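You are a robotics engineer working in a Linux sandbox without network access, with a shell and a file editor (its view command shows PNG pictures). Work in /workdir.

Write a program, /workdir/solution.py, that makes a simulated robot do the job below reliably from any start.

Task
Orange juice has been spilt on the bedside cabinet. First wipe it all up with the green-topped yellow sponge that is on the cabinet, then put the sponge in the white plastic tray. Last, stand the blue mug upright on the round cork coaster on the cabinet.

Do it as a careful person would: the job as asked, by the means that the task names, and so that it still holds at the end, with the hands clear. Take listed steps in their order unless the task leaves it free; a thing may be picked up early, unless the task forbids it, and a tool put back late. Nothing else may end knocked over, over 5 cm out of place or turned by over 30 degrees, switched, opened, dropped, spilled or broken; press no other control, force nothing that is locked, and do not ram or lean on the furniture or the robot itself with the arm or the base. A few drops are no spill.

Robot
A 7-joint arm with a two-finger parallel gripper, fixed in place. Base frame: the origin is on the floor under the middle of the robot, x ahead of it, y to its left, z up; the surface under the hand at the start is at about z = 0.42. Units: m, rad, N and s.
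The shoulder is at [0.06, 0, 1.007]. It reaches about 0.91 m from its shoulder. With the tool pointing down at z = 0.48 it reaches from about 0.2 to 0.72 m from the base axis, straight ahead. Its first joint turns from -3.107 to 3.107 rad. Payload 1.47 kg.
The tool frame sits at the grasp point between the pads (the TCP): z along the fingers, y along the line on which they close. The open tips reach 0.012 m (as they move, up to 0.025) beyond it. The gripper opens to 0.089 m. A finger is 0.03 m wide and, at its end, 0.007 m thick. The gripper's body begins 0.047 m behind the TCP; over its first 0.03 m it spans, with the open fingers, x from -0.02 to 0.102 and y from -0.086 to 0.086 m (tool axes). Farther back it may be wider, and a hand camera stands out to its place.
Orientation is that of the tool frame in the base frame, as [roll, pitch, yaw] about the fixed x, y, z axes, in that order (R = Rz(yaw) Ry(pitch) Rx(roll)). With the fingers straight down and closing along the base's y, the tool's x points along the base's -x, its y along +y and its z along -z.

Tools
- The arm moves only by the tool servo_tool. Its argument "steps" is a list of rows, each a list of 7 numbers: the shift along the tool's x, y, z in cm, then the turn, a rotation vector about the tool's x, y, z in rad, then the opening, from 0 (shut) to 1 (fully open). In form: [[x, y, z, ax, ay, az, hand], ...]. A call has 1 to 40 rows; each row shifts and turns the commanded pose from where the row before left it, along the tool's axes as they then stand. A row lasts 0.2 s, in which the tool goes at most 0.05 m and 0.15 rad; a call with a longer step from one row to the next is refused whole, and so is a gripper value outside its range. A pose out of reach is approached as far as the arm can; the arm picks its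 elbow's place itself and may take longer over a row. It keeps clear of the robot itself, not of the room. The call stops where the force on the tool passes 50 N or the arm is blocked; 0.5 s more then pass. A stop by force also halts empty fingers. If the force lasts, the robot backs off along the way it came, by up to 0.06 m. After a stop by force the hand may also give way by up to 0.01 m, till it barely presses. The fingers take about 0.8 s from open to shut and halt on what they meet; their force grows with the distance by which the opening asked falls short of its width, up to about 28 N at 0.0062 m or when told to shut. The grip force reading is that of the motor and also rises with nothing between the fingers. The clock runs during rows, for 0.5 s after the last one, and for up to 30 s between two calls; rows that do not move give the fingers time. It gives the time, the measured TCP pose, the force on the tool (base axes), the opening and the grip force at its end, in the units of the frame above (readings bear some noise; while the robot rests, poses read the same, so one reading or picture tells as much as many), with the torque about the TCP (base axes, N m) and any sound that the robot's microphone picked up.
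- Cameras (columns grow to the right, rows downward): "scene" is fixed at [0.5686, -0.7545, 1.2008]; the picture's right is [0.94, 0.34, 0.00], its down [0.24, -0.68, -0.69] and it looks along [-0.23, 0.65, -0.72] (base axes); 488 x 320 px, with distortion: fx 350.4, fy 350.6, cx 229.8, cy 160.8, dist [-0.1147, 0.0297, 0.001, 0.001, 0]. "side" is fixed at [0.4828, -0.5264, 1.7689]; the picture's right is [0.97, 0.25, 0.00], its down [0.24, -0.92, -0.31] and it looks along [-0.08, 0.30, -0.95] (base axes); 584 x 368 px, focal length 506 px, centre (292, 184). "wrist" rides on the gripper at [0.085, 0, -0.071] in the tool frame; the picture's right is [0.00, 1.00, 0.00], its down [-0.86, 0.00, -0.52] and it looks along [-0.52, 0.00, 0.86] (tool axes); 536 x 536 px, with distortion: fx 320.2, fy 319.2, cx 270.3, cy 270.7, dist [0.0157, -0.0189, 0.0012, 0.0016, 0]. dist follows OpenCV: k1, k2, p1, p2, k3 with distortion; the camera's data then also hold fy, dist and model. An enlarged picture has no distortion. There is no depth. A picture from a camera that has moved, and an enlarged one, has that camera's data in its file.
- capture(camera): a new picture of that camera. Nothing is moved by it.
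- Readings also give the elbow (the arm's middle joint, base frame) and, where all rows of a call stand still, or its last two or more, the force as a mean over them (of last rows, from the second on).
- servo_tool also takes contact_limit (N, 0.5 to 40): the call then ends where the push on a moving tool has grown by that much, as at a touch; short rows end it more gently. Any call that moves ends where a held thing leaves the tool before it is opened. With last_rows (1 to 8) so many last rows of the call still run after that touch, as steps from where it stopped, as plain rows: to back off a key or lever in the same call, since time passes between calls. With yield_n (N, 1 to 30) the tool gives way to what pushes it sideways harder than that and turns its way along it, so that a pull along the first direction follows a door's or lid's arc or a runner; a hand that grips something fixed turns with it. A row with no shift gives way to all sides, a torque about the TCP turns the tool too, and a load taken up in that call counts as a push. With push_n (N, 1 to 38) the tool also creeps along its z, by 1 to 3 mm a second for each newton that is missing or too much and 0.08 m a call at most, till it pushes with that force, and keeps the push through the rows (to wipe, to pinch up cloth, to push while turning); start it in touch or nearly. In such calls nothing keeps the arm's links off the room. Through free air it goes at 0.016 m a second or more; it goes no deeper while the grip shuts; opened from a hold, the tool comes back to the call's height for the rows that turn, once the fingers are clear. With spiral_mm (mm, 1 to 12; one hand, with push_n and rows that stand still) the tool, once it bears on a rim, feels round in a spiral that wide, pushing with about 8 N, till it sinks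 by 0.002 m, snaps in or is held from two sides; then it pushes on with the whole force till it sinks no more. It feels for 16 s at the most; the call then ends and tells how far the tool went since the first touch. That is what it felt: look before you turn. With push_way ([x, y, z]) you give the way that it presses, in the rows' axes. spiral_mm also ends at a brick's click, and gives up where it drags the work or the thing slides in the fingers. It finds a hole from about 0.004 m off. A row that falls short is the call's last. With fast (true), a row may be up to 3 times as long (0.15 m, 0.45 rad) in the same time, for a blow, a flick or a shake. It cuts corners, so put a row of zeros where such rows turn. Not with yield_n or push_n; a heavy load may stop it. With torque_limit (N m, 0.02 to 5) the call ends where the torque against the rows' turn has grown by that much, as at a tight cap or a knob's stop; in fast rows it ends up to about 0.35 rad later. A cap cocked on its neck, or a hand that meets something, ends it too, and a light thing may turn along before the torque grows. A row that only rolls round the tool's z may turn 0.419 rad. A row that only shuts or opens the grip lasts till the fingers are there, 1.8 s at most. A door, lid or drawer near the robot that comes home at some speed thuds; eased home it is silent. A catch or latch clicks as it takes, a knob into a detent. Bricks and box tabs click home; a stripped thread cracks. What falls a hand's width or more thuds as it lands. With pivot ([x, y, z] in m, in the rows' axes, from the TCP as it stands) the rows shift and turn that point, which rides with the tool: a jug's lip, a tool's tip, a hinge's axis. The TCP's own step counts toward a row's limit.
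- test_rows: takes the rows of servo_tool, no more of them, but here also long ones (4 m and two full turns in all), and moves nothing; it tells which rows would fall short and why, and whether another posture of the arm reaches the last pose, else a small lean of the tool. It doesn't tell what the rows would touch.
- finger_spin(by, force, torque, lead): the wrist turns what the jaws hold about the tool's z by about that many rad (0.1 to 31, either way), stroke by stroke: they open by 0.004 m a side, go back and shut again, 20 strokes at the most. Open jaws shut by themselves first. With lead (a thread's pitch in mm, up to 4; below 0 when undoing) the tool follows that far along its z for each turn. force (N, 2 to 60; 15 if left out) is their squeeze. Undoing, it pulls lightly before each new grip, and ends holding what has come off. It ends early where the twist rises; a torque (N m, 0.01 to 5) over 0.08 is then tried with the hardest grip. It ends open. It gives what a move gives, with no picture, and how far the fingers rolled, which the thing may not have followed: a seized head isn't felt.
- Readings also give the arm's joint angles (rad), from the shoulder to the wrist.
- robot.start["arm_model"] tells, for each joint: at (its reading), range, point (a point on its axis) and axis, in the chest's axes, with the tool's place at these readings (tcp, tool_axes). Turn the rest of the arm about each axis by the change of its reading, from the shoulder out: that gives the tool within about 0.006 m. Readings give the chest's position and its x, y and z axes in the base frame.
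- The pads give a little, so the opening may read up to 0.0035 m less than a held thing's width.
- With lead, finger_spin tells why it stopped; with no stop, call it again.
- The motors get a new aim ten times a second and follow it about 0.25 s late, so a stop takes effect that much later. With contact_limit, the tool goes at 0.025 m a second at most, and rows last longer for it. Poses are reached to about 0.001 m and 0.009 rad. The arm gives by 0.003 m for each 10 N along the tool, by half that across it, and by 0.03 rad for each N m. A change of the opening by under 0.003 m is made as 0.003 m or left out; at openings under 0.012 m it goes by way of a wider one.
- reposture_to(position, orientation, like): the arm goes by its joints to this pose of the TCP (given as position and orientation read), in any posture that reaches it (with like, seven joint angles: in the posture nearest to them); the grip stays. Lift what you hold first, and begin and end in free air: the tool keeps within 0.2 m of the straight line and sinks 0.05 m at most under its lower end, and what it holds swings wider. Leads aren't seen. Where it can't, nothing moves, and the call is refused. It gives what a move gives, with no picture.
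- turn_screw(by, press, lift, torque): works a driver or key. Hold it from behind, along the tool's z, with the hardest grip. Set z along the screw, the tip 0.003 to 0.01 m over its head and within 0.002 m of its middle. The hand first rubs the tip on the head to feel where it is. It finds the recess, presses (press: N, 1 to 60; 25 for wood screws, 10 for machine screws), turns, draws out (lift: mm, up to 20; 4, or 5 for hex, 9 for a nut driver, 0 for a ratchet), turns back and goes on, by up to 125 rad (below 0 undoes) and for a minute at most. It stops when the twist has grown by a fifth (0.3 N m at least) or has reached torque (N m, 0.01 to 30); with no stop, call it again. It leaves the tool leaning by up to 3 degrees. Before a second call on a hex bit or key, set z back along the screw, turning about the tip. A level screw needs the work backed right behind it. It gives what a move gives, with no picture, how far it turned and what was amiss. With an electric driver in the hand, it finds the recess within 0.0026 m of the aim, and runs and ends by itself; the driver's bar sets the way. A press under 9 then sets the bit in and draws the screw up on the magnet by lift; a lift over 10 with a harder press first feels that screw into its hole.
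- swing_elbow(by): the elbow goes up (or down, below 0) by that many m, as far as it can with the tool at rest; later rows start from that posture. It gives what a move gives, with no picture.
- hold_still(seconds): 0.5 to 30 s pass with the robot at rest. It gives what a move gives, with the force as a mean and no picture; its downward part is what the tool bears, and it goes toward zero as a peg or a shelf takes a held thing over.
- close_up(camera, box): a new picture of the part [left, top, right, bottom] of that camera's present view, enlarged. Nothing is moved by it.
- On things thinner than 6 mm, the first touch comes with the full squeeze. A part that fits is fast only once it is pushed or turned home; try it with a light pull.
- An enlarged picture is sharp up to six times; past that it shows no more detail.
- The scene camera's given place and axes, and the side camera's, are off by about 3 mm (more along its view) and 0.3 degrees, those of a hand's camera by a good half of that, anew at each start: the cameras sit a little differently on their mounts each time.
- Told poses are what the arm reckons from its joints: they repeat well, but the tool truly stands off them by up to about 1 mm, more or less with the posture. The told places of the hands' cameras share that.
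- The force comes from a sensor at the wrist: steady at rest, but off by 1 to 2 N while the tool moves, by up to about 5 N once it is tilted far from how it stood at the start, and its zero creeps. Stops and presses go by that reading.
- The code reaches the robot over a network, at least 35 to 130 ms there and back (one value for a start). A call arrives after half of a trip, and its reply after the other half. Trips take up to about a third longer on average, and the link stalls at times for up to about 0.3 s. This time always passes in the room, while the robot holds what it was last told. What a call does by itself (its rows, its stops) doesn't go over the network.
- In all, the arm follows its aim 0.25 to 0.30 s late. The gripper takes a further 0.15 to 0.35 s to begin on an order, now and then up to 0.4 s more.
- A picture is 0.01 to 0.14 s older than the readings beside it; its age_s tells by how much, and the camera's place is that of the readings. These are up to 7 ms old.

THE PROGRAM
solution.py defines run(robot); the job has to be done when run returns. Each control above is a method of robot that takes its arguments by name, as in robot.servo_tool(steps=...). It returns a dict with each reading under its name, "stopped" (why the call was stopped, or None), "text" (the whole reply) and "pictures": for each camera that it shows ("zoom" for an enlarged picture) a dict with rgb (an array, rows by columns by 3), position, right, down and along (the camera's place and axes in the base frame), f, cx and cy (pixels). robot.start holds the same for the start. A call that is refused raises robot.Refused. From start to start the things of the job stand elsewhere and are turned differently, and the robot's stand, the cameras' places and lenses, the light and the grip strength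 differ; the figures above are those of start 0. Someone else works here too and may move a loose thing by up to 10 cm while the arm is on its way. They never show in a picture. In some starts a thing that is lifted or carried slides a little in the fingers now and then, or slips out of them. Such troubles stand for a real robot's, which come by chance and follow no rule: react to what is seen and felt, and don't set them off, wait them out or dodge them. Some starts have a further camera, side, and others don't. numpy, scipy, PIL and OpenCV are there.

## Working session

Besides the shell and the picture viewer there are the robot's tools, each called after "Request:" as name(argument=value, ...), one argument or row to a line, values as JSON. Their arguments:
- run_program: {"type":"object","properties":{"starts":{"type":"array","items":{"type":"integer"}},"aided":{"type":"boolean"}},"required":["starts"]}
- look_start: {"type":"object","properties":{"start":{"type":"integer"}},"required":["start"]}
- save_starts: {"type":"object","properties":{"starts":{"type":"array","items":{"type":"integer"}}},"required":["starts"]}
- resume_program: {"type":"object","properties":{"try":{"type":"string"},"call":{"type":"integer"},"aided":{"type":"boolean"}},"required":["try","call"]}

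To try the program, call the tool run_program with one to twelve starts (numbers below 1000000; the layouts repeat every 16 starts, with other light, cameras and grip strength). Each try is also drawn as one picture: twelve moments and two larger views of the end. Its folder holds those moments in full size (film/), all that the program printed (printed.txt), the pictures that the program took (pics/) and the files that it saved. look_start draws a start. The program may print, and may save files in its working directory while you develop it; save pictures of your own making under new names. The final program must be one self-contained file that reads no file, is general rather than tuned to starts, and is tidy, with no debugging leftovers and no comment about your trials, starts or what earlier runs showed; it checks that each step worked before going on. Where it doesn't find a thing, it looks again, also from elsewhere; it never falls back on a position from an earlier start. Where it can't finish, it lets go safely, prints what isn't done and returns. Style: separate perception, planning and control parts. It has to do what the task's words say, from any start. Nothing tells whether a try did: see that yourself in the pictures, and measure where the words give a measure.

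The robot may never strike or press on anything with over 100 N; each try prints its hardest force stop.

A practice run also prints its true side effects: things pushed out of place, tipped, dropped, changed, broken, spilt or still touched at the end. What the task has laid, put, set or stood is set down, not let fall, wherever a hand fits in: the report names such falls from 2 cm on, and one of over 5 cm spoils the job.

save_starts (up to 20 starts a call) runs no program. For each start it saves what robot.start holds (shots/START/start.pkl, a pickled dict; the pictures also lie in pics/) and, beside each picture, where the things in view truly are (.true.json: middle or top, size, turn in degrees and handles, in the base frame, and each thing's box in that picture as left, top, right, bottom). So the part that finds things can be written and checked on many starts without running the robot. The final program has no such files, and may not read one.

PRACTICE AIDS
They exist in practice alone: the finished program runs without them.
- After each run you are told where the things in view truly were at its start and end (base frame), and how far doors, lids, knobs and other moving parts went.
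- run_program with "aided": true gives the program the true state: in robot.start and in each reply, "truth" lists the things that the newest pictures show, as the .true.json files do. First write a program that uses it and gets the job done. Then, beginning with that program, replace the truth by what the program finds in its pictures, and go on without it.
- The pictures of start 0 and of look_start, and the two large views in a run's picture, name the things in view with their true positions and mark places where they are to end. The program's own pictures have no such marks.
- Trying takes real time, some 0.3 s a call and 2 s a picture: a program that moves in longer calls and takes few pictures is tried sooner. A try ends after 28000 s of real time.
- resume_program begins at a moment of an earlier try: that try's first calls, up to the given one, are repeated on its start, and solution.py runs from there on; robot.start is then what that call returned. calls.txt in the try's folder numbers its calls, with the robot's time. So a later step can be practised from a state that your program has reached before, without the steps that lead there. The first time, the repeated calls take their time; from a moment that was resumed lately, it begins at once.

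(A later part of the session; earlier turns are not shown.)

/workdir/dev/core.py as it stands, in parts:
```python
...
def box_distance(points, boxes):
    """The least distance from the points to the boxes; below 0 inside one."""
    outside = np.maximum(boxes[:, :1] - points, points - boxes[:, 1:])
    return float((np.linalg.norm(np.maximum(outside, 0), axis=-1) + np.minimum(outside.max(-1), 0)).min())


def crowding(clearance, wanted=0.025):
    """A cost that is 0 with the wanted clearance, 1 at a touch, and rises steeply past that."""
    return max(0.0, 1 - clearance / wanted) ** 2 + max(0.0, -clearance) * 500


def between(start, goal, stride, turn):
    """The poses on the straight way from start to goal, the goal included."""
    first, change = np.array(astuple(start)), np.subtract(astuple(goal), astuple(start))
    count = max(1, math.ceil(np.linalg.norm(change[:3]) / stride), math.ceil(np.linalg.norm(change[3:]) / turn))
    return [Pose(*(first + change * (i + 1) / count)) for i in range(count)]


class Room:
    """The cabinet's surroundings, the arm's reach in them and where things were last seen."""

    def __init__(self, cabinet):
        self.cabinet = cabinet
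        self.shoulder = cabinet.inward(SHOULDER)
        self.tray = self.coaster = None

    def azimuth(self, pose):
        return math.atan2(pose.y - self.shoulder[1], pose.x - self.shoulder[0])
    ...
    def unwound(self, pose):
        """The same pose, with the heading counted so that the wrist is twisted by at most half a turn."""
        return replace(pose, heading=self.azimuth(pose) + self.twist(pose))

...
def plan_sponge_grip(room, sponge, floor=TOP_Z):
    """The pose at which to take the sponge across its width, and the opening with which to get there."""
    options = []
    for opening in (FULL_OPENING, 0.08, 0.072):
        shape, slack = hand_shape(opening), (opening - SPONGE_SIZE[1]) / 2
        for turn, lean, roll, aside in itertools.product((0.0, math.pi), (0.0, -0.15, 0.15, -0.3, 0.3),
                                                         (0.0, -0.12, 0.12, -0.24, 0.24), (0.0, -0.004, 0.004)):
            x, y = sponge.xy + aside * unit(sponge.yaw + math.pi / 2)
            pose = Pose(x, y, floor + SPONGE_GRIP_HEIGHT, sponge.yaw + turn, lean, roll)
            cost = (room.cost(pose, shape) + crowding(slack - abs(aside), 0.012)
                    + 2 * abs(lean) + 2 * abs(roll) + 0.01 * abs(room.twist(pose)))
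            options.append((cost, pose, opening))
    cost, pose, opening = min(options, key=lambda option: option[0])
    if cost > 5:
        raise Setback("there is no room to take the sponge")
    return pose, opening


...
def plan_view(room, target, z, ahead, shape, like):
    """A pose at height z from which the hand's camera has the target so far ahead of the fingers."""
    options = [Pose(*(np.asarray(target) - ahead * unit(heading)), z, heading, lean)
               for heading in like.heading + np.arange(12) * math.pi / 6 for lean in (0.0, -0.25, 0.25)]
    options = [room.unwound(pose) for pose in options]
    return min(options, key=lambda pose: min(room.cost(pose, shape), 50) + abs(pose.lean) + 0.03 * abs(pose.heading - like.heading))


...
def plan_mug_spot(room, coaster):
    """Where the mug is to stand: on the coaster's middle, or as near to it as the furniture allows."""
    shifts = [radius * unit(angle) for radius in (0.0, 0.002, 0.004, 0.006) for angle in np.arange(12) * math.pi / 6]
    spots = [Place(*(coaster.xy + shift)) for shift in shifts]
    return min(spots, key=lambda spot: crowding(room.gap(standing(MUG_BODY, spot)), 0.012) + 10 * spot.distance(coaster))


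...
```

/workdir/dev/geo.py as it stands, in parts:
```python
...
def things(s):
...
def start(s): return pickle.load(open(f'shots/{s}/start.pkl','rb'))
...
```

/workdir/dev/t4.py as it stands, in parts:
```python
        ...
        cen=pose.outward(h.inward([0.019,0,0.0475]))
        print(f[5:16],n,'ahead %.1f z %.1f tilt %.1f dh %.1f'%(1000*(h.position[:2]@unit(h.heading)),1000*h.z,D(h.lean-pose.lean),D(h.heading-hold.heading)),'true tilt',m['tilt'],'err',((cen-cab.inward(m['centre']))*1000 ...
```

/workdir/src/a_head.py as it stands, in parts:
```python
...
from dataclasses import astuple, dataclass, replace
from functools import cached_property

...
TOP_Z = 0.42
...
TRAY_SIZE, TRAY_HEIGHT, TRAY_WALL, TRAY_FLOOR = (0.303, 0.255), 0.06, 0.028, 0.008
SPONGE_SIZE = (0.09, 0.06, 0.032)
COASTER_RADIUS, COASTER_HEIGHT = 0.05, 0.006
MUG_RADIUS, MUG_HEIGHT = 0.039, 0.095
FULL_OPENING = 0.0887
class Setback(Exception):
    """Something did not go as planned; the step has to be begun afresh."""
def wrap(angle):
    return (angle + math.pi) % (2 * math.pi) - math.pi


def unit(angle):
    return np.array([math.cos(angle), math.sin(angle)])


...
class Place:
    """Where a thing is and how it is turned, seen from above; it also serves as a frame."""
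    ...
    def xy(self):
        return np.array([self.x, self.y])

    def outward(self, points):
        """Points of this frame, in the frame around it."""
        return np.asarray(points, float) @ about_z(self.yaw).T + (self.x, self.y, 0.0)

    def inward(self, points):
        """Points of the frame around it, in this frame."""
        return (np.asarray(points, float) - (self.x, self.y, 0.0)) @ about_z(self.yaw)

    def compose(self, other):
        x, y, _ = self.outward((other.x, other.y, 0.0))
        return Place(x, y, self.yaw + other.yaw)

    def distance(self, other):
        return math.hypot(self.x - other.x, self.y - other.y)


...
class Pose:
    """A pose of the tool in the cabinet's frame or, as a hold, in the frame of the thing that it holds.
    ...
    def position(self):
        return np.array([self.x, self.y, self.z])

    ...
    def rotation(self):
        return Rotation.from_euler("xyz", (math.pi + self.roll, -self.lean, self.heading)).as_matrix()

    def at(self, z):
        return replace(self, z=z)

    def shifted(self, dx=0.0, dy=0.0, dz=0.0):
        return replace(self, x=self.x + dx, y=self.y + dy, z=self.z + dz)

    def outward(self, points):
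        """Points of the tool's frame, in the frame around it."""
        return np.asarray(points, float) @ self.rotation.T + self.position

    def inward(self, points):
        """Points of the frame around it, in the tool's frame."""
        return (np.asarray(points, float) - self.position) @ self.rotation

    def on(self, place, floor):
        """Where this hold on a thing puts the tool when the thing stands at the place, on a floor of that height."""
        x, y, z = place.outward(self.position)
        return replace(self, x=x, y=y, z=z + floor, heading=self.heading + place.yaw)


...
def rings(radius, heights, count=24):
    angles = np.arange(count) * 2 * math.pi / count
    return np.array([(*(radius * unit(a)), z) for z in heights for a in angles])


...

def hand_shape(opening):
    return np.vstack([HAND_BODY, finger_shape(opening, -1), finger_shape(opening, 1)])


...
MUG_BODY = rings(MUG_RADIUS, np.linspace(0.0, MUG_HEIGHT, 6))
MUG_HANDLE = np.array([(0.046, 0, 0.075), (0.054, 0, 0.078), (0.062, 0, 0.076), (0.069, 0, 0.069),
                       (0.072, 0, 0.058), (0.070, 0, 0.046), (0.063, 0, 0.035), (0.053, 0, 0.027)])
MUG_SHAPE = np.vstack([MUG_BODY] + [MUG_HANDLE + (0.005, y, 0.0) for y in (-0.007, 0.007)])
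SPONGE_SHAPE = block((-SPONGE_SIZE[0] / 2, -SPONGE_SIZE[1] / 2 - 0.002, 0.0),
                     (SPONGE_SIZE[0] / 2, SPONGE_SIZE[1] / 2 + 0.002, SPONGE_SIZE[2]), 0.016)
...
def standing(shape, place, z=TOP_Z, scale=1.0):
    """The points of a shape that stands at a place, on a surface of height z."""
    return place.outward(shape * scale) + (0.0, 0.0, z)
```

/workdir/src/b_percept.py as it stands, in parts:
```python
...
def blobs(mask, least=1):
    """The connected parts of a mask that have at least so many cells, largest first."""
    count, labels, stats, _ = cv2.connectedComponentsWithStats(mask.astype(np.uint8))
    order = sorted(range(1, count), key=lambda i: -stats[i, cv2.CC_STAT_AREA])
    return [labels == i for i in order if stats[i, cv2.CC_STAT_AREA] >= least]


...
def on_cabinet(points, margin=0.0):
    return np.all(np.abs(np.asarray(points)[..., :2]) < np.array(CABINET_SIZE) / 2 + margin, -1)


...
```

```bash
cd /workdir && sed -i '/measure_hold.q = /d' src/b_percept.py && sed -i "s/'q %.2f'%measure_hold.q,//" dev/t4.py && cat > src/c_plan.py <<'E'
# ======================================================================================
# Planning: holds, strokes and routes that keep clear of the room
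# ======================================================================================

FAR = 3.0
# Obstacles are boxes, each from its low corner to its high one.
FURNITURE = np.array([
    [(0.203, -FAR, 0.0), (FAR, FAR, FAR)],  # wall
    [(0.187, -0.14, 0.49), (FAR, 0.105, 0.605)],  # switch panel
    [(0.188, 0.335, 0.0), (FAR, FAR, FAR)],  # headboard, which bulges in three steps
    [(0.176, 0.335, 0.56), (FAR, FAR, FAR)],
    [(0.167, 0.335, 0.63), (FAR, FAR, FAR)],
    [(-FAR, 0.412, 0.0), (FAR, FAR, 0.667)],  # bed
    [(-FAR, -FAR, 0.0), (-0.203, -0.2, 0.662)],  # sofa
    [(0.0, -0.36, 0.0), (0.19, -0.2, 0.5)],  # telephone
])
MOUNTING_PLATE = np.array([[(-0.15, -0.2, 0.7), (0.15, 0.2, 0.74)]])
MUG_BOX = np.array([[(-0.04, -0.04, 0.0), (0.078, 0.04, TOP_Z + MUG_HEIGHT)]])

SHOULDER = (0.06, 0.0, 1.007)
ARM_LENGTH, WRIST_BEHIND, WRIST_ASIDE = 0.64, 0.247, 0.076
TWIST_LIMIT, SWIVEL_LIMIT = 2.9, 0.4
# The wrist's housing about the tool's axis, with room for it to swivel either way.
WRIST_SHAPE = np.vstack([(rings(0.045, (-0.078, -0.01, 0.055), 8) + (WRIST_ASIDE, 0.0, 0.0))
                         @ Rotation.from_rotvec((0.0, swivel, 0.0)).as_matrix() for swivel in (-SWIVEL_LIMIT, SWIVEL_LIMIT)])

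SPONGE_HOLD_HEIGHT, SPONGE_HOLD_OPENING = 0.035, 0.042
LANE_SPACING, STROKE_OVERRUN = 0.02, 0.025
TURNS = np.radians(np.arange(0, 360, 5))
NO_ROOM = 3.0


def tray_walls():
    x, y, z = TRAY_SIZE[0] / 2, TRAY_SIZE[1] / 2, TOP_Z + TRAY_HEIGHT
    return np.array([[(-x, -y, 0), (TRAY_WALL - x, y, z)], [(x - TRAY_WALL, -y, 0), (x, y, z)],
                     [(-x, -y, 0), (x, TRAY_WALL - y, z)], [(-x, y - TRAY_WALL, 0), (x, y, z)]])


TRAY_WALLS = tray_walls()


def box_distance(points, boxes):
    """The least distance from the points to the boxes; below 0 inside one."""
    outside = np.maximum(boxes[:, :1] - points, points - boxes[:, 1:])
    return float((np.linalg.norm(np.maximum(outside, 0), axis=-1) + np.minimum(outside.max(-1), 0)).min())


def crowding(clearance, wanted=0.025):
    """A cost that is 0 with the wanted clearance, 1 at a touch, and rises steeply past that."""
    return max(0.0, 1 - clearance / wanted) ** 2 + max(0.0, -clearance) * 500


def between(start, goal, stride, turn):
    """The poses on the straight way from start to goal, the goal included."""
    first, change = np.array(astuple(start)), np.subtract(astuple(goal), astuple(start))
    count = max(1, math.ceil(np.linalg.norm(change[:3]) / stride), math.ceil(np.linalg.norm(change[3:]) / turn))
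    return [Pose(*(first + change * (i + 1) / count)) for i in range(count)]


def through(poses, stride, turn):
    """The poses on the way from the first of these poses through all the others."""
    return [pose for start, goal in zip(poses, poses[1:]) for pose in between(start, goal, stride, turn)]


def shifts_up_to(most):
    return [np.zeros(2)] + [most * share * unit(angle) for share in (0.25, 0.5, 0.75, 1.0) for angle in TURNS[::6]]


class Room:
    """The cabinet's surroundings, the arm's reach in them and where things were last seen."""

    def __init__(self, cabinet):
        self.cabinet = cabinet
        self.shoulder = cabinet.inward(SHOULDER)
        self.tray = self.coaster = self.sponge = self.mug = None

    def in_tray(self, place):
        return bool(np.all(np.abs(self.tray.inward((place.x, place.y, 0.0))[:2]) < np.array(TRAY_SIZE) / 2 - TRAY_WALL))

    def floor(self, place):
        """The height of the surface under a thing at this place."""
        if self.in_tray(place):
            return TOP_Z + TRAY_FLOOR
        on_coaster = self.coaster is not None and place.distance(self.coaster) < COASTER_RADIUS
        return TOP_Z + COASTER_HEIGHT * on_coaster

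    def azimuth(self, pose):
        return math.atan2(pose.y - self.shoulder[1], pose.x - self.shoulder[0])

    def twist(self, pose):
        return wrap(pose.heading - self.azimuth(pose))

    def unwound(self, pose):
        """The same pose, with the heading counted so that the wrist is twisted by at most half a turn."""
        return replace(pose, heading=self.azimuth(pose) + self.twist(pose))

    def wrist(self, pose):
        """Where the wrist sits on the tool's axis, and its axes: towards the shoulder, along the tool and sideways."""
        along = pose.rotation[:, 2]
        origin = pose.position - WRIST_BEHIND * along
        back = self.shoulder - origin - (self.shoulder - origin) @ along * along
        back /= np.linalg.norm(back)
        return origin, np.array([back, along, np.cross(along, back)])

    def reaches(self, pose):
        origin, axes = self.wrist(pose)
        return np.linalg.norm(origin + WRIST_ASIDE * axes[0] - self.shoulder) < ARM_LENGTH and abs(self.twist(pose)) < TWIST_LIMIT

    def gap(self, points):
        """How far the points are from the nearest obstacle."""
        gaps = [box_distance(points, FURNITURE), box_distance(self.cabinet.outward(points), MOUNTING_PLATE)]
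        gaps += [box_distance(place.inward(points), boxes) for place, boxes in ((self.tray, TRAY_WALLS), (self.mug, MUG_BOX)) if place]
        return min(gaps)

    def clearance(self, pose, shape):
        """How far the wrist and a shape that rides on the tool are from the nearest obstacle."""
        origin, axes = self.wrist(pose)
        return self.gap(np.vstack([pose.outward(shape), origin + WRIST_SHAPE @ axes]))

    def cost(self, pose, shape):
        """How awkward a pose is; from NO_ROOM on it is out of the question."""
        if not self.reaches(pose):
            return 1000.0
        return crowding(self.clearance(pose, shape)) + 0.5 * max(0.0, abs(self.twist(pose)) - 2.6)

    def eased(self, pose, shape, most):
        """The pose, shifted sideways by no more than most to gain clearance and be in reach."""
        return pose.shifted(*min(shifts_up_to(most), key=lambda shift: self.cost(pose.shifted(*shift), shape)
                                 + 0.05 * math.hypot(*shift) / most))


def plan_route(room, start, goal, shape, height):
    """Waypoints up to at least that height and on to open air near the goal, and from there to the goal.

    The hand turns in the open, along the middle of the cabinet.
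    """
    goal = room.unwound(goal)
    z = max(start.z, goal.z, height)
    up, over = (room.eased(pose.at(z), shape, 0.04) if z > pose.z + 0.005 else pose for pose in (start, goal))
    options = [([up], [over, goal])] if abs(goal.heading - start.heading) < 0.3 and abs(goal.y - start.y) < 0.12 else []
    for x, limit in itertools.product((0.0, -0.04, 0.04), (0.26, 0.2, 0.1)):
        first, last = (replace(pose, x=x, y=float(np.clip(pose.y, -limit, limit))) for pose in (up, over))
        options.append(([up, first, last], [over, goal]))

    def cost(option):
        poses = through([start, *option[0], *option[1]], 0.025, 0.2)
        return np.mean(sorted(crowding(room.clearance(pose, shape), 0.04) for pose in poses)[-4:]) + 0.002 * len(poses)

    return min(options, key=cost)


def plan_view(room, target, z, ahead, shape, like):
    """A pose at height z from which the hand's camera has the target so far ahead of the fingers."""
    options = [room.unwound(Pose(*(np.asarray(target) - ahead * unit(like.heading + turn)), z, like.heading + turn, lean))
               for turn in TURNS[::6] for lean in (0.0, -0.25, 0.25)]
    best = min(options, key=lambda pose: room.cost(pose, shape) + abs(pose.lean) + 0.03 * abs(pose.heading - like.heading))
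    return room.eased(best, shape, 0.08)


def plan_sponge_hold(room, sponge, wet):
    """A hold across the sponge's width that also suits wiping the wet points, and the opening to go in with."""
    corners = [] if wet is None else list(itertools.product(*zip(wet.min(0), wet.max(0))))
    closed, options = hand_shape(SPONGE_HOLD_OPENING), []
    for lean in (0.0, -0.15, 0.15, -0.3, 0.3, -0.4):
        wiping = min(max((room.cost(Pose(x, y, TOP_Z + SPONGE_HOLD_HEIGHT, turn, lean), closed) for x, y in corners), default=0.0)
                     for turn in TURNS[::9])
        for opening, turn, roll, aside in itertools.product((FULL_OPENING, 0.08, 0.072), (0.0, math.pi),
                                                            (0.0, -0.12, 0.12, -0.24, 0.24), (0.0, -0.004, 0.004)):
            hold = Pose(0.0, aside, SPONGE_HOLD_HEIGHT, turn, lean, roll)
            pose, slack = hold.on(sponge, room.floor(sponge)), (opening - SPONGE_SIZE[1]) / 2 - abs(aside)
            taking = room.cost(pose, hand_shape(opening))
            cost = taking + min(wiping, 2.0) + crowding(slack, 0.012) + abs(lean) + 2 * abs(roll) + 0.01 * abs(room.twist(pose))
            options.append((cost, taking, hold, opening))
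    _, taking, hold, opening = min(options, key=lambda option: option[0])
    if taking > NO_ROOM:
        raise Setback("there is no room to take the sponge")
    return hold, opening


def plan_strokes(room, wet, hold, shape, like):
    """The corners of a zigzag of overlapping strokes that takes the sponge lengthwise over all the wet points."""

    def allowed(place):
        pose, sole = hold.on(place, TOP_Z), standing(SPONGE_SHAPE, place)[:, :2]
        if room.coaster is not None and np.linalg.norm(sole - room.coaster.xy, axis=1).min() < COASTER_RADIUS + 0.008:
            return False
        return on_cabinet(place.xy, -0.02) and room.reaches(pose) and room.clearance(pose, shape) > 0.01

    def lay_out(yaw):
        axes = np.array([unit(yaw), unit(yaw + math.pi / 2)])
        along, across = axes @ wet.T
        corners, cover = [], np.zeros(len(wet))
        for lane in np.linspace(across.min(), across.max(), math.ceil(np.ptp(across) / LANE_SPACING) + 1):
            under = np.abs(across - lane) < 0.025
            if not under.any():
                continue
            stops = np.arange(along[under].min() - STROKE_OVERRUN, along[under].max() + STROKE_OVERRUN + 0.005, 0.006)
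            places = [Place(*((stop, lane) @ axes), yaw) for stop in stops]
            free = blobs(np.array([[allowed(place) for place in places]]), 4)
            if free:
                first, last = np.flatnonzero(free[0])[[0, -1]]
                corners += [places[first], places[last]][::-1 if len(corners) % 4 else 1]
                cover += under * np.clip(np.minimum(along - stops[first], stops[last] - along) / 0.04 + 1, 0, 1)
        poses = [room.unwound(hold.on(place, TOP_Z)) for place in corners]
        if not poses:
            return -math.inf, poses
        joins = min(room.clearance(pose, shape) for pose in through(poses, 0.02, 0.1))
        return np.minimum(cover, 1).mean() + 0.1 * np.minimum(cover, 2).mean() - 0.02 * crowding(joins) - 0.002 * abs(poses[0].heading - like.heading), poses

    poses = max((lay_out(yaw) for yaw in TURNS[::9]), key=lambda option: option[0])[1]
    if not poses:
        raise Setback("there is no room to wipe")
    return poses


def plan_mug_spot(room, coaster):
    """Where the mug is to stand: on the coaster's middle, or as near to it as the furniture allows."""
    spots = [Place(*(coaster.xy + shift)) for shift in shifts_up_to(0.006)]
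    return min(spots, key=lambda spot: crowding(room.gap(standing(MUG_BODY, spot)), 0.012) + 10 * spot.distance(coaster))


def plan_landing(room, spot, hold, shape, like, turns=TURNS):
    """The pose at which to set a held thing of that shape down at the spot, and its cost."""
    options = []
    for turn in turns:
        place = replace(spot, yaw=like.heading - hold.heading + turn)
        pose = room.unwound(hold.on(place, room.floor(place)))
        cost = room.cost(pose, hand_shape(FULL_OPENING)) + crowding(room.gap(standing(shape, place, room.floor(place))))
        options.append((pose, cost + 0.005 * abs(pose.heading - like.heading)))
    return min(options, key=lambda option: option[1])


def plan_free_spot(room, hold, like):
    """A bare and roomy place on the cabinet where the mug can be set down and taken anew."""
    spots = [Place(x, y) for x in np.arange(-0.12, 0.11, 0.03) for y in np.arange(-0.3, 0.31, 0.03)]
    spots = [spot for spot in spots if not room.in_tray(spot) and room.gap(standing(MUG_BODY, spot)) > 0.05
             and (room.coaster is None or spot.distance(room.coaster) > COASTER_RADIUS + MUG_RADIUS + 0.015)]
    if not spots:
        raise Setback("there is no free place for the mug")
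    return min(spots, key=lambda spot: plan_landing(room, spot, hold, HANDLE_SHAPE, like, TURNS[::6])[1]
               + np.mean([min(room.cost(hold.on(replace(spot, yaw=turn), TOP_Z), hand_shape(FULL_OPENING)), 1.0) for turn in TURNS[::9]]))


def plan_mug_hold(room, mug, spot):
    """A hold round the mug's body, clear of its handle, with which it can best be taken and stood at the spot."""
    shape, options = hand_shape(FULL_OPENING), []
    handle_costs = np.array([crowding(room.gap(standing(HANDLE_SHAPE, replace(spot, yaw=turn)))) for turn in TURNS])
    for lean in np.arange(-4, 7) * 0.1:
        height = 0.06 + 0.025 * abs(lean)
        hand_costs = np.array([room.cost(Pose(spot.x, spot.y, room.floor(spot) + height, turn, lean), shape) for turn in TURNS])
        for steps, turn in enumerate(TURNS):
            if abs(math.sin(turn)) < 0.78:
                hold = Pose(0.0, 0.0, height, wrap(turn), lean)
                taking = room.cost(hold.on(mug, room.floor(mug)), shape)
                landing = min((hand_costs + np.roll(handle_costs, steps)).min(), NO_ROOM)
                options.append((taking + landing + 0.5 * lean ** 2 + 0.3 * math.sin(turn) ** 4, taking, hold))
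    _, taking, hold = min(options, key=lambda option: option[0])
    if taking > NO_ROOM:
        raise Setback("there is no room to take the mug")
    return hold


E
python - <<'E'
p='/workdir/src/a_head.py'; s=open(p).read()
s=s.replace('''MUG_SHAPE = np.vstack([MUG_BODY] + [MUG_HANDLE + (0.005, y, 0.0) for y in (-0.007, 0.007)])''','''HANDLE_SHAPE = np.vstack([MUG_HANDLE + (0.005, y, 0.0) for y in (-0.007, 0.007)])
MUG_SHAPE = np.vstack([MUG_BODY, HANDLE_SHAPE])''')
s=s.replace("def hand_shape(opening):","@lru_cache(maxsize=16)\ndef hand_shape(opening):").replace("import cached_property","import cached_property, lru_cache")
open(p,'w').write(s)
E
cat > dev/t3.py <<'E'
import sys,time; sys.path.insert(0,'dev')
from geo import *; from core import *
D=np.degrees
wet=np.array([(x,y) for x in np.arange(-0.14,-0.05,0.004) for y in np.arange(0.21,0.335,0.004) if np.hypot(x+0.095,y-0.26)<0.047 or np.hypot(x+0.11,y-0.322)<0.012])
for s in range(16):
    T=things(s); ct=Place(*T['tray'],T['yaw']).compose(Place(-0.005,0.01)); I=lambda k:ct.inward([*T[k],0])[:2]
    room=Room(ct); room.tray=Place(*I('tray')); room.coaster=Place(*I('coaster'))
    sp=Place(*I('sponge'),T['syaw']-ct.yaw); mug=Place(*I('mug'),T['handle']-ct.yaw)
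    t0=time.time(); h,op=plan_sponge_hold(room,sp,wet); t1=time.time(); g=room.unwound(h.on(sp,TOP_Z)); h2=replace(h,roll=0,y=0)
    shape=np.vstack([hand_shape(0.042),h2.inward(SPONGE_SHAPE)])
    st=plan_strokes(room,wet,h2,shape,g); t2=time.time()
    spot=plan_mug_spot(room,room.coaster); mh=plan_mug_hold(room,mug,spot); t3=time.time(); pk=room.unwound(mh.on(mug,TOP_Z))
    pl,c=plan_landing(room,spot,mh,HANDLE_SHAPE,pk); fs=plan_free_spot(room,mh,pk); t4=time.time()
    H=hand_shape(FULL_OPENING)
    print(s,'sp h%d l%.2f r%.2f op%.3f cl%.3f'%(D(wrap(g.heading)),g.lean,g.roll,op,room.clearance(g,hand_shape(op))),'| wipe h%d n%d'%(D(st[0].heading),len(st)),np.array([p.position[:2] for p in st]).min(0).round(2),np.array([p.position[:2] for p in st]).max(0).round(2),
      '| mug h%d l%.1f d%d cl%.3f'%(D(wrap(pk.heading)),pk.lean,D(-mh.heading),room.clearance(pk,H)),
      '| land h%d tw%d cl%.3f mug%.3f c%.2f'%(D(wrap(pl.heading)),D(room.twist(pl)),room.clearance(pl,H),room.gap(pl.outward(mh.inward(MUG_SHAPE))),c),fs.xy.round(2),'t %.1f %.1f %.1f %.1f'%(t1-t0,t2-t1,t3-t2,t4-t3))
E
mv src/d_control.py src/e_job.py /tmp/; sh dev/build.sh; python dev/t3.py
```

```text
0 sp h90 l0.00 r0.00 op0.089 cl0.046 | wipe h0 n14 [-0.16  0.21] [-0.03  0.33] | mug h37 l-0.2 d-24 cl0.024 | land h147 tw133 cl0.020 mug0.024 c0.05 [-0.12  0.21] t 0.4 1.1 0.7 0.4
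1 sp h90 l0.00 r0.00 op0.089 cl0.046 | wipe h0 n14 [-0.16  0.21] [-0.03  0.33] | mug h-49 l-0.4 d-40 cl0.023 | land h-140 tw-162 cl0.011 mug0.009 c0.44 [-0.09  0.24] t 0.4 1.1 0.6 0.4
2 sp h90 l0.00 r0.00 op0.089 cl0.046 | wipe h0 n14 [-0.16  0.21] [-0.03  0.33] | mug h-45 l-0.3 d-45 cl0.024 | land h165 tw147 cl0.031 mug0.030 c0.02 [-0.06  0.24] t 0.4 1.0 0.7 0.4
3 sp h90 l0.00 r-0.12 op0.089 cl0.044 | wipe h0 n14 [-0.16  0.21] [-0.03  0.33] | mug h-105 l0.5 d4 cl0.029 | land h25 tw2 cl0.027 mug0.046 c0.01 [-0.12  0.24] t 0.2 1.1 0.3 0.2
4 sp h-5 l0.15 r-0.12 op0.089 cl0.009 | wipe h135 n12 [-0.14  0.18] [-0.02  0.32] | mug h-49 l-0.4 d-40 cl0.023 | land h175 tw149 cl0.014 mug0.011 c0.23 [0.   0.24] t 0.4 0.9 0.7 0.4
5 sp h90 l0.15 r0.00 op0.089 cl0.038 | wipe h180 n14 [-0.16  0.21] [-0.03  0.33] | mug h-4 l-0.2 d-4 cl0.026 | land h-4 tw-34 cl0.025 mug0.072 c0.00 [-0.03  0.21] t 0.4 0.9 0.7 0.3
6 sp h10 l0.00 r-0.12 op0.089 cl0.010 | wipe h0 n14 [-0.16  0.21] [-0.03  0.33] | mug h-45 l-0.3 d-45 cl0.024 | land h-94 tw-121 cl0.025 mug0.051 c0.00 [-0.06  0.24] t 0.3 1.0 0.7 0.4
7 sp h90 l0.00 r0.00 op0.089 cl0.046 | wipe h0 n14 [-0.16  0.21] [-0.03  0.33] | mug h16 l-0.1 d180 cl0.025 | land h16 tw-8 cl0.024 mug0.075 c0.00 [-0.12  0.24] t 0.4 1.0 0.7 0.3
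8 sp h19 l0.00 r0.00 op0.089 cl0.017 | wipe h0 n14 [-0.16  0.21] [-0.03  0.33] | mug h-13 l0.0 d180 cl0.028 | land h-42 tw-68 cl0.027 mug0.038 c0.00 [-0.12  0.24] t 0.3 1.0 0.6 0.3
9 sp h90 l0.15 r0.00 op0.089 cl0.038 | wipe h180 n14 [-0.16  0.21] [-0.03  0.33] | mug h-45 l-0.3 d-45 cl0.024 | land h160 tw147 cl0.019 mug0.014 c0.08 [0.   0.24] t 0.4 0.9 0.7 0.4
10 sp h-6 l0.00 r0.00 op0.089 cl0.005 | wipe h0 n14 [-0.16  0.21] [-0.03  0.33] | mug h-1 l-0.4 d0 cl0.028 | land h-51 tw-75 cl0.025 mug0.084 c0.00 [-0.03  0.24] t 0.4 1.0 0.7 0.3
11 sp h90 l0.00 r0.00 op0.089 cl0.046 | wipe h0 n14 [-0.16  0.21] [-0.03  0.33] | mug h-35 l-0.2 d-49 cl0.014 | land h170 tw149 cl0.013 mug0.016 c0.25 [-0.09  0.24] t 0.4 1.0 0.6 0.4
12 sp h89 l0.00 r0.00 op0.089 cl0.079 | wipe h0 n14 [-0.16  0.21] [-0.03  0.33] | mug h40 l-0.2 d135 cl0.029 | land h166 tw147 cl0.025 mug0.022 c0.02 [-0.12  0.24] t 0.4 1.1 0.6 0.4
13 sp h5 l0.00 r0.00 op0.089 cl0.006 | wipe h0 n14 [-0.16  0.21] [-0.03  0.33] | mug h52 l-0.2 d49 cl0.020 | land h172 tw148 cl0.016 mug0.017 c0.15 [-0.09  0.21] t 0.3 1.0 0.6 0.4
14 sp h90 l0.00 r0.00 op0.089 cl0.046 | wipe h0 n14 [-0.16  0.21] [-0.03  0.33] | mug h-45 l-0.3 d-45 cl0.024 | land h-45 tw-74 cl0.044 mug0.059 c0.00 [-0.06  0.24] t 0.4 0.9 0.7 0.3
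15 sp h-2 l0.00 r0.00 op0.080 cl0.001 | wipe h0 n14 [-0.16  0.21] [-0.06  0.33] | mug h17 l-0.1 d0 cl0.026 | land h17 tw-9 cl0.039 mug0.087 c0.00 [-0.09  0.24] t 0.4 0.8 0.7 0.2
```

```bash
cd /workdir && ls -la . src dev && cat src/a_head.py
```

```text
.:
total 68
drwxr-xr-x  8 agent agent  4096 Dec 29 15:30 .
drwxr-xr-x 22 root  root   4096 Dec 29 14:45 ..
drwxr-xr-x  3 agent agent  4096 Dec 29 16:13 dev
drwxr-xr-x  2 agent agent  4096 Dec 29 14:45 pics
drwxr-xr-x 22 agent agent  4096 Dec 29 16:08 runs
drwxr-xr-x 38 agent agent  4096 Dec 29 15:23 shots
-rw-r--r--  1 agent agent 35188 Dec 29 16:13 solution.py
drwxr-xr-x  2 agent agent  4096 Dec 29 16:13 src
drwxr-xr-x  3 agent agent  4096 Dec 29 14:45 start0

dev:
total 13924
drwxr-xr-x 3 agent agent    4096 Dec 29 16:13 .
drwxr-xr-x 8 agent agent    4096 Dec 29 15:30 ..
-rw-r--r-- 1 agent agent    2546 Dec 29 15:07 base.py
-rw-r--r-- 1 agent agent      82 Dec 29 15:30 build.sh
-rw-r--r-- 1 agent agent   35188 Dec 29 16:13 core.py
-rw-r--r-- 1 agent agent     307 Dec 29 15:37 dump.py
-rw-r--r-- 1 agent agent     449 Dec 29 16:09 fk.py
-rw-r--r-- 1 agent agent    2134 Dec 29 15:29 geo.py
-rw-r--r-- 1 agent agent     912 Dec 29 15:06 hand.py
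-rw-r--r-- 1 agent agent    2299 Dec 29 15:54 log.py
-rw-r--r-- 1 agent agent 3625697 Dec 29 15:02 m_scene.png
-rw-r--r-- 1 agent agent 3771413 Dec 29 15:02 m_side.png
-rw-r--r-- 1 agent agent 4068760 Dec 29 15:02 m_wrist.png
-rw-r--r-- 1 agent agent     616 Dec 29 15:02 mont.py
-rw-r--r-- 1 agent agent 1669917 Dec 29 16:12 o.png
-rw-r--r-- 1 agent agent  995234 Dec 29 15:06 o2.png
-rw-r--r-- 1 agent agent    1312 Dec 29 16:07 probe.py
-rw-r--r-- 1 agent agent     704 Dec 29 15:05 sheet.py
drwxr-xr-x 2 agent agent    4096 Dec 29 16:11 src_v1
-rw-r--r-- 1 agent agent    2629 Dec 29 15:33 survey.py
-rw-r--r-- 1 agent agent    1490 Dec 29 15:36 t.py
-rw-r--r-- 1 agent agent    1100 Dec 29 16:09 t2.py
-rw-r--r-- 1 agent agent    1656 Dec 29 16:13 t3.py
-rw-r--r-- 1 agent agent    1258 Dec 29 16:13 t4.py
-rw-r--r-- 1 agent agent    1151 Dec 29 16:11 t5.py
-rw-r--r-- 1 agent agent     856 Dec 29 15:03 tr.py

src:
total 48
drwxr-xr-x 2 agent agent  4096 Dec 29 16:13 .
drwxr-xr-x 8 agent agent  4096 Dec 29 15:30 ..
-rw-r--r-- 1 agent agent  6621 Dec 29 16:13 a_head.py
-rw-r--r-- 1 agent agent 14701 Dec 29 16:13 b_percept.py
-rw-r--r-- 1 agent agent 13866 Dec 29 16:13 c_plan.py
"""Wipe up the juice with the sponge, put the sponge in the tray, stand the mug on the coaster.

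The file has five parts: models, perception, planning, control and the job itself.
Lengths are in m, angles in rad.  Places are given in the cabinet's frame: the origin lies
under the middle of its top, x points to the wall, y along the wall to the bed, z up from the floor.
"""
import itertools
import math
from dataclasses import astuple, dataclass, replace
from functools import cached_property, lru_cache

import cv2
import numpy as np
from scipy import ndimage, optimize
from scipy.spatial.transform import Rotation

# ======================================================================================
# Models: the sizes of things, frames and poses
# ======================================================================================

TOP_Z = 0.42
CABINET_SIZE = (0.39, 0.74)
TRAY_SIZE, TRAY_HEIGHT, TRAY_WALL, TRAY_FLOOR = (0.303, 0.255), 0.06, 0.028, 0.008
SPONGE_SIZE = (0.09, 0.06, 0.032)
COASTER_RADIUS, COASTER_HEIGHT = 0.05, 0.006
MUG_RADIUS, MUG_HEIGHT = 0.039, 0.095
FULL_OPENING = 0.0887


class Setback(Exception):
    """Something did not go as planned; the step has to be begun afresh."""


def wrap(angle):
    return (angle + math.pi) % (2 * math.pi) - math.pi


def unit(angle):
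    return np.array([math.cos(angle), math.sin(angle)])


def about_z(angle):
    c, s = math.cos(angle), math.sin(angle)
    return np.array([[c, -s, 0.0], [s, c, 0.0], [0.0, 0.0, 1.0]])


@dataclass(frozen=True)
class Place:
    """Where a thing is and how it is turned, seen from above; it also serves as a frame."""
    x: float = 0.0
    y: float = 0.0
    yaw: float = 0.0

    @property
    def xy(self):
        return np.array([self.x, self.y])

    def outward(self, points):
        """Points of this frame, in the frame around it."""
        return np.asarray(points, float) @ about_z(self.yaw).T + (self.x, self.y, 0.0)

    def inward(self, points):
        """Points of the frame around it, in this frame."""
        return (np.asarray(points, float) - (self.x, self.y, 0.0)) @ about_z(self.yaw)

    def compose(self, other):
        x, y, _ = self.outward((other.x, other.y, 0.0))
        return Place(x, y, self.yaw + other.yaw)

    def distance(self, other):
        return math.hypot(self.x - other.x, self.y - other.y)


@dataclass(frozen=True)
class Pose:
    """A pose of the tool in the cabinet's frame or, as a hold, in the frame of the thing that it holds.

    heading is where the camera's side of the hand points.  With lean and roll at 0 the fingers point
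    straight down.  With lean above 0 the wrist tilts away from the camera's side; roll tilts it sideways.
    """
    x: float
    y: float
    z: float
    heading: float
    lean: float = 0.0
    roll: float = 0.0

    @classmethod
    def of(cls, position, rotation):
        roll, pitch, heading = Rotation.from_matrix(rotation).as_euler("xyz")
        return cls(*position, heading, -pitch, wrap(roll - math.pi))

    @property
    def position(self):
        return np.array([self.x, self.y, self.z])

    @cached_property
    def rotation(self):
        return Rotation.from_euler("xyz", (math.pi + self.roll, -self.lean, self.heading)).as_matrix()

    def at(self, z):
        return replace(self, z=z)

    def shifted(self, dx=0.0, dy=0.0, dz=0.0):
        return replace(self, x=self.x + dx, y=self.y + dy, z=self.z + dz)

    def outward(self, points):
        """Points of the tool's frame, in the frame around it."""
        return np.asarray(points, float) @ self.rotation.T + self.position

    def inward(self, points):
        """Points of the frame around it, in the tool's frame."""
        return (np.asarray(points, float) - self.position) @ self.rotation

    def on(self, place, floor):
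        """Where this hold on a thing puts the tool when the thing stands at the place, on a floor of that height."""
        x, y, z = place.outward(self.position)
        return replace(self, x=x, y=y, z=z + floor, heading=self.heading + place.yaw)


def block(low, high, spacing=0.012):
    """Points all over the faces of a box."""
    axes = [np.linspace(a, b, max(2, math.ceil(abs(b - a) / spacing) + 1)) for a, b in zip(low, high)]
    points = np.stack(np.meshgrid(*axes, indexing="ij"), -1)
    inner = np.zeros(points.shape[:3], bool)
    inner[1:-1, 1:-1, 1:-1] = True
    return points[~inner]


def rings(radius, heights, count=24):
    angles = np.arange(count) * 2 * math.pi / count
    return np.array([(*(radius * unit(a)), z) for z in heights for a in angles])


def finger_shape(opening, side):
    """Points on one finger with its knuckle, in the tool's frame."""
    ahead = 0.013 * (1 - (opening / FULL_OPENING) ** 2.5)
    profile = [(0.012, 0.007, 0.015), (0.0, 0.011, 0.015), (-0.015, 0.014, 0.015), (-0.03, 0.02, 0.015),
               (-0.045, 0.028, 0.012), (-0.062, 0.042, 0.008), (-0.075, 0.042, 0.008)]
    return np.array([(x, side * (opening / 2 + y), z + ahead)
                     for z, thickness, half in profile for x in (-half, 0.0, half) for y in (0.0, thickness)])


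PALM_SHAPE = block((-0.022, -0.05, -0.13), (0.022, 0.05, -0.047), 0.02)
HAND_BODY = np.vstack([PALM_SHAPE,
                       block((-0.057, -0.018, -0.125), (-0.03, 0.018, -0.083), 0.02),
                       block((0.068, -0.017, -0.095), (0.102, 0.017, -0.052), 0.017),
                       rings(0.041, np.arange(-0.13, -0.31, -0.025), 12)])


@lru_cache(maxsize=16)
def hand_shape(opening):
    return np.vstack([HAND_BODY, finger_shape(opening, -1), finger_shape(opening, 1)])


# A mug that stands at the origin with its handle along x.
MUG_BODY = rings(MUG_RADIUS, np.linspace(0.0, MUG_HEIGHT, 6))
MUG_HANDLE = np.array([(0.046, 0, 0.075), (0.054, 0, 0.078), (0.062, 0, 0.076), (0.069, 0, 0.069),
                       (0.072, 0, 0.058), (0.070, 0, 0.046), (0.063, 0, 0.035), (0.053, 0, 0.027)])
HANDLE_SHAPE = np.vstack([MUG_HANDLE + (0.005, y, 0.0) for y in (-0.007, 0.007)])
MUG_SHAPE = np.vstack([MUG_BODY, HANDLE_SHAPE])
SPONGE_SHAPE = block((-SPONGE_SIZE[0] / 2, -SPONGE_SIZE[1] / 2 - 0.002, 0.0),
                     (SPONGE_SIZE[0] / 2, SPONGE_SIZE[1] / 2 + 0.002, SPONGE_SIZE[2]), 0.016)
TRAY_SHAPE = block((-TRAY_SIZE[0] / 2, -TRAY_SIZE[1] / 2, 0.0),
                   (TRAY_SIZE[0] / 2, TRAY_SIZE[1] / 2, TRAY_HEIGHT), 0.05)
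COASTER_SHAPE = rings(COASTER_RADIUS, (0.0, COASTER_HEIGHT))


def standing(shape, place, z=TOP_Z, scale=1.0):
    """The points of a shape that stands at a place, on a surface of height z."""
    return place.outward(shape * scale) + (0.0, 0.0, z)
```

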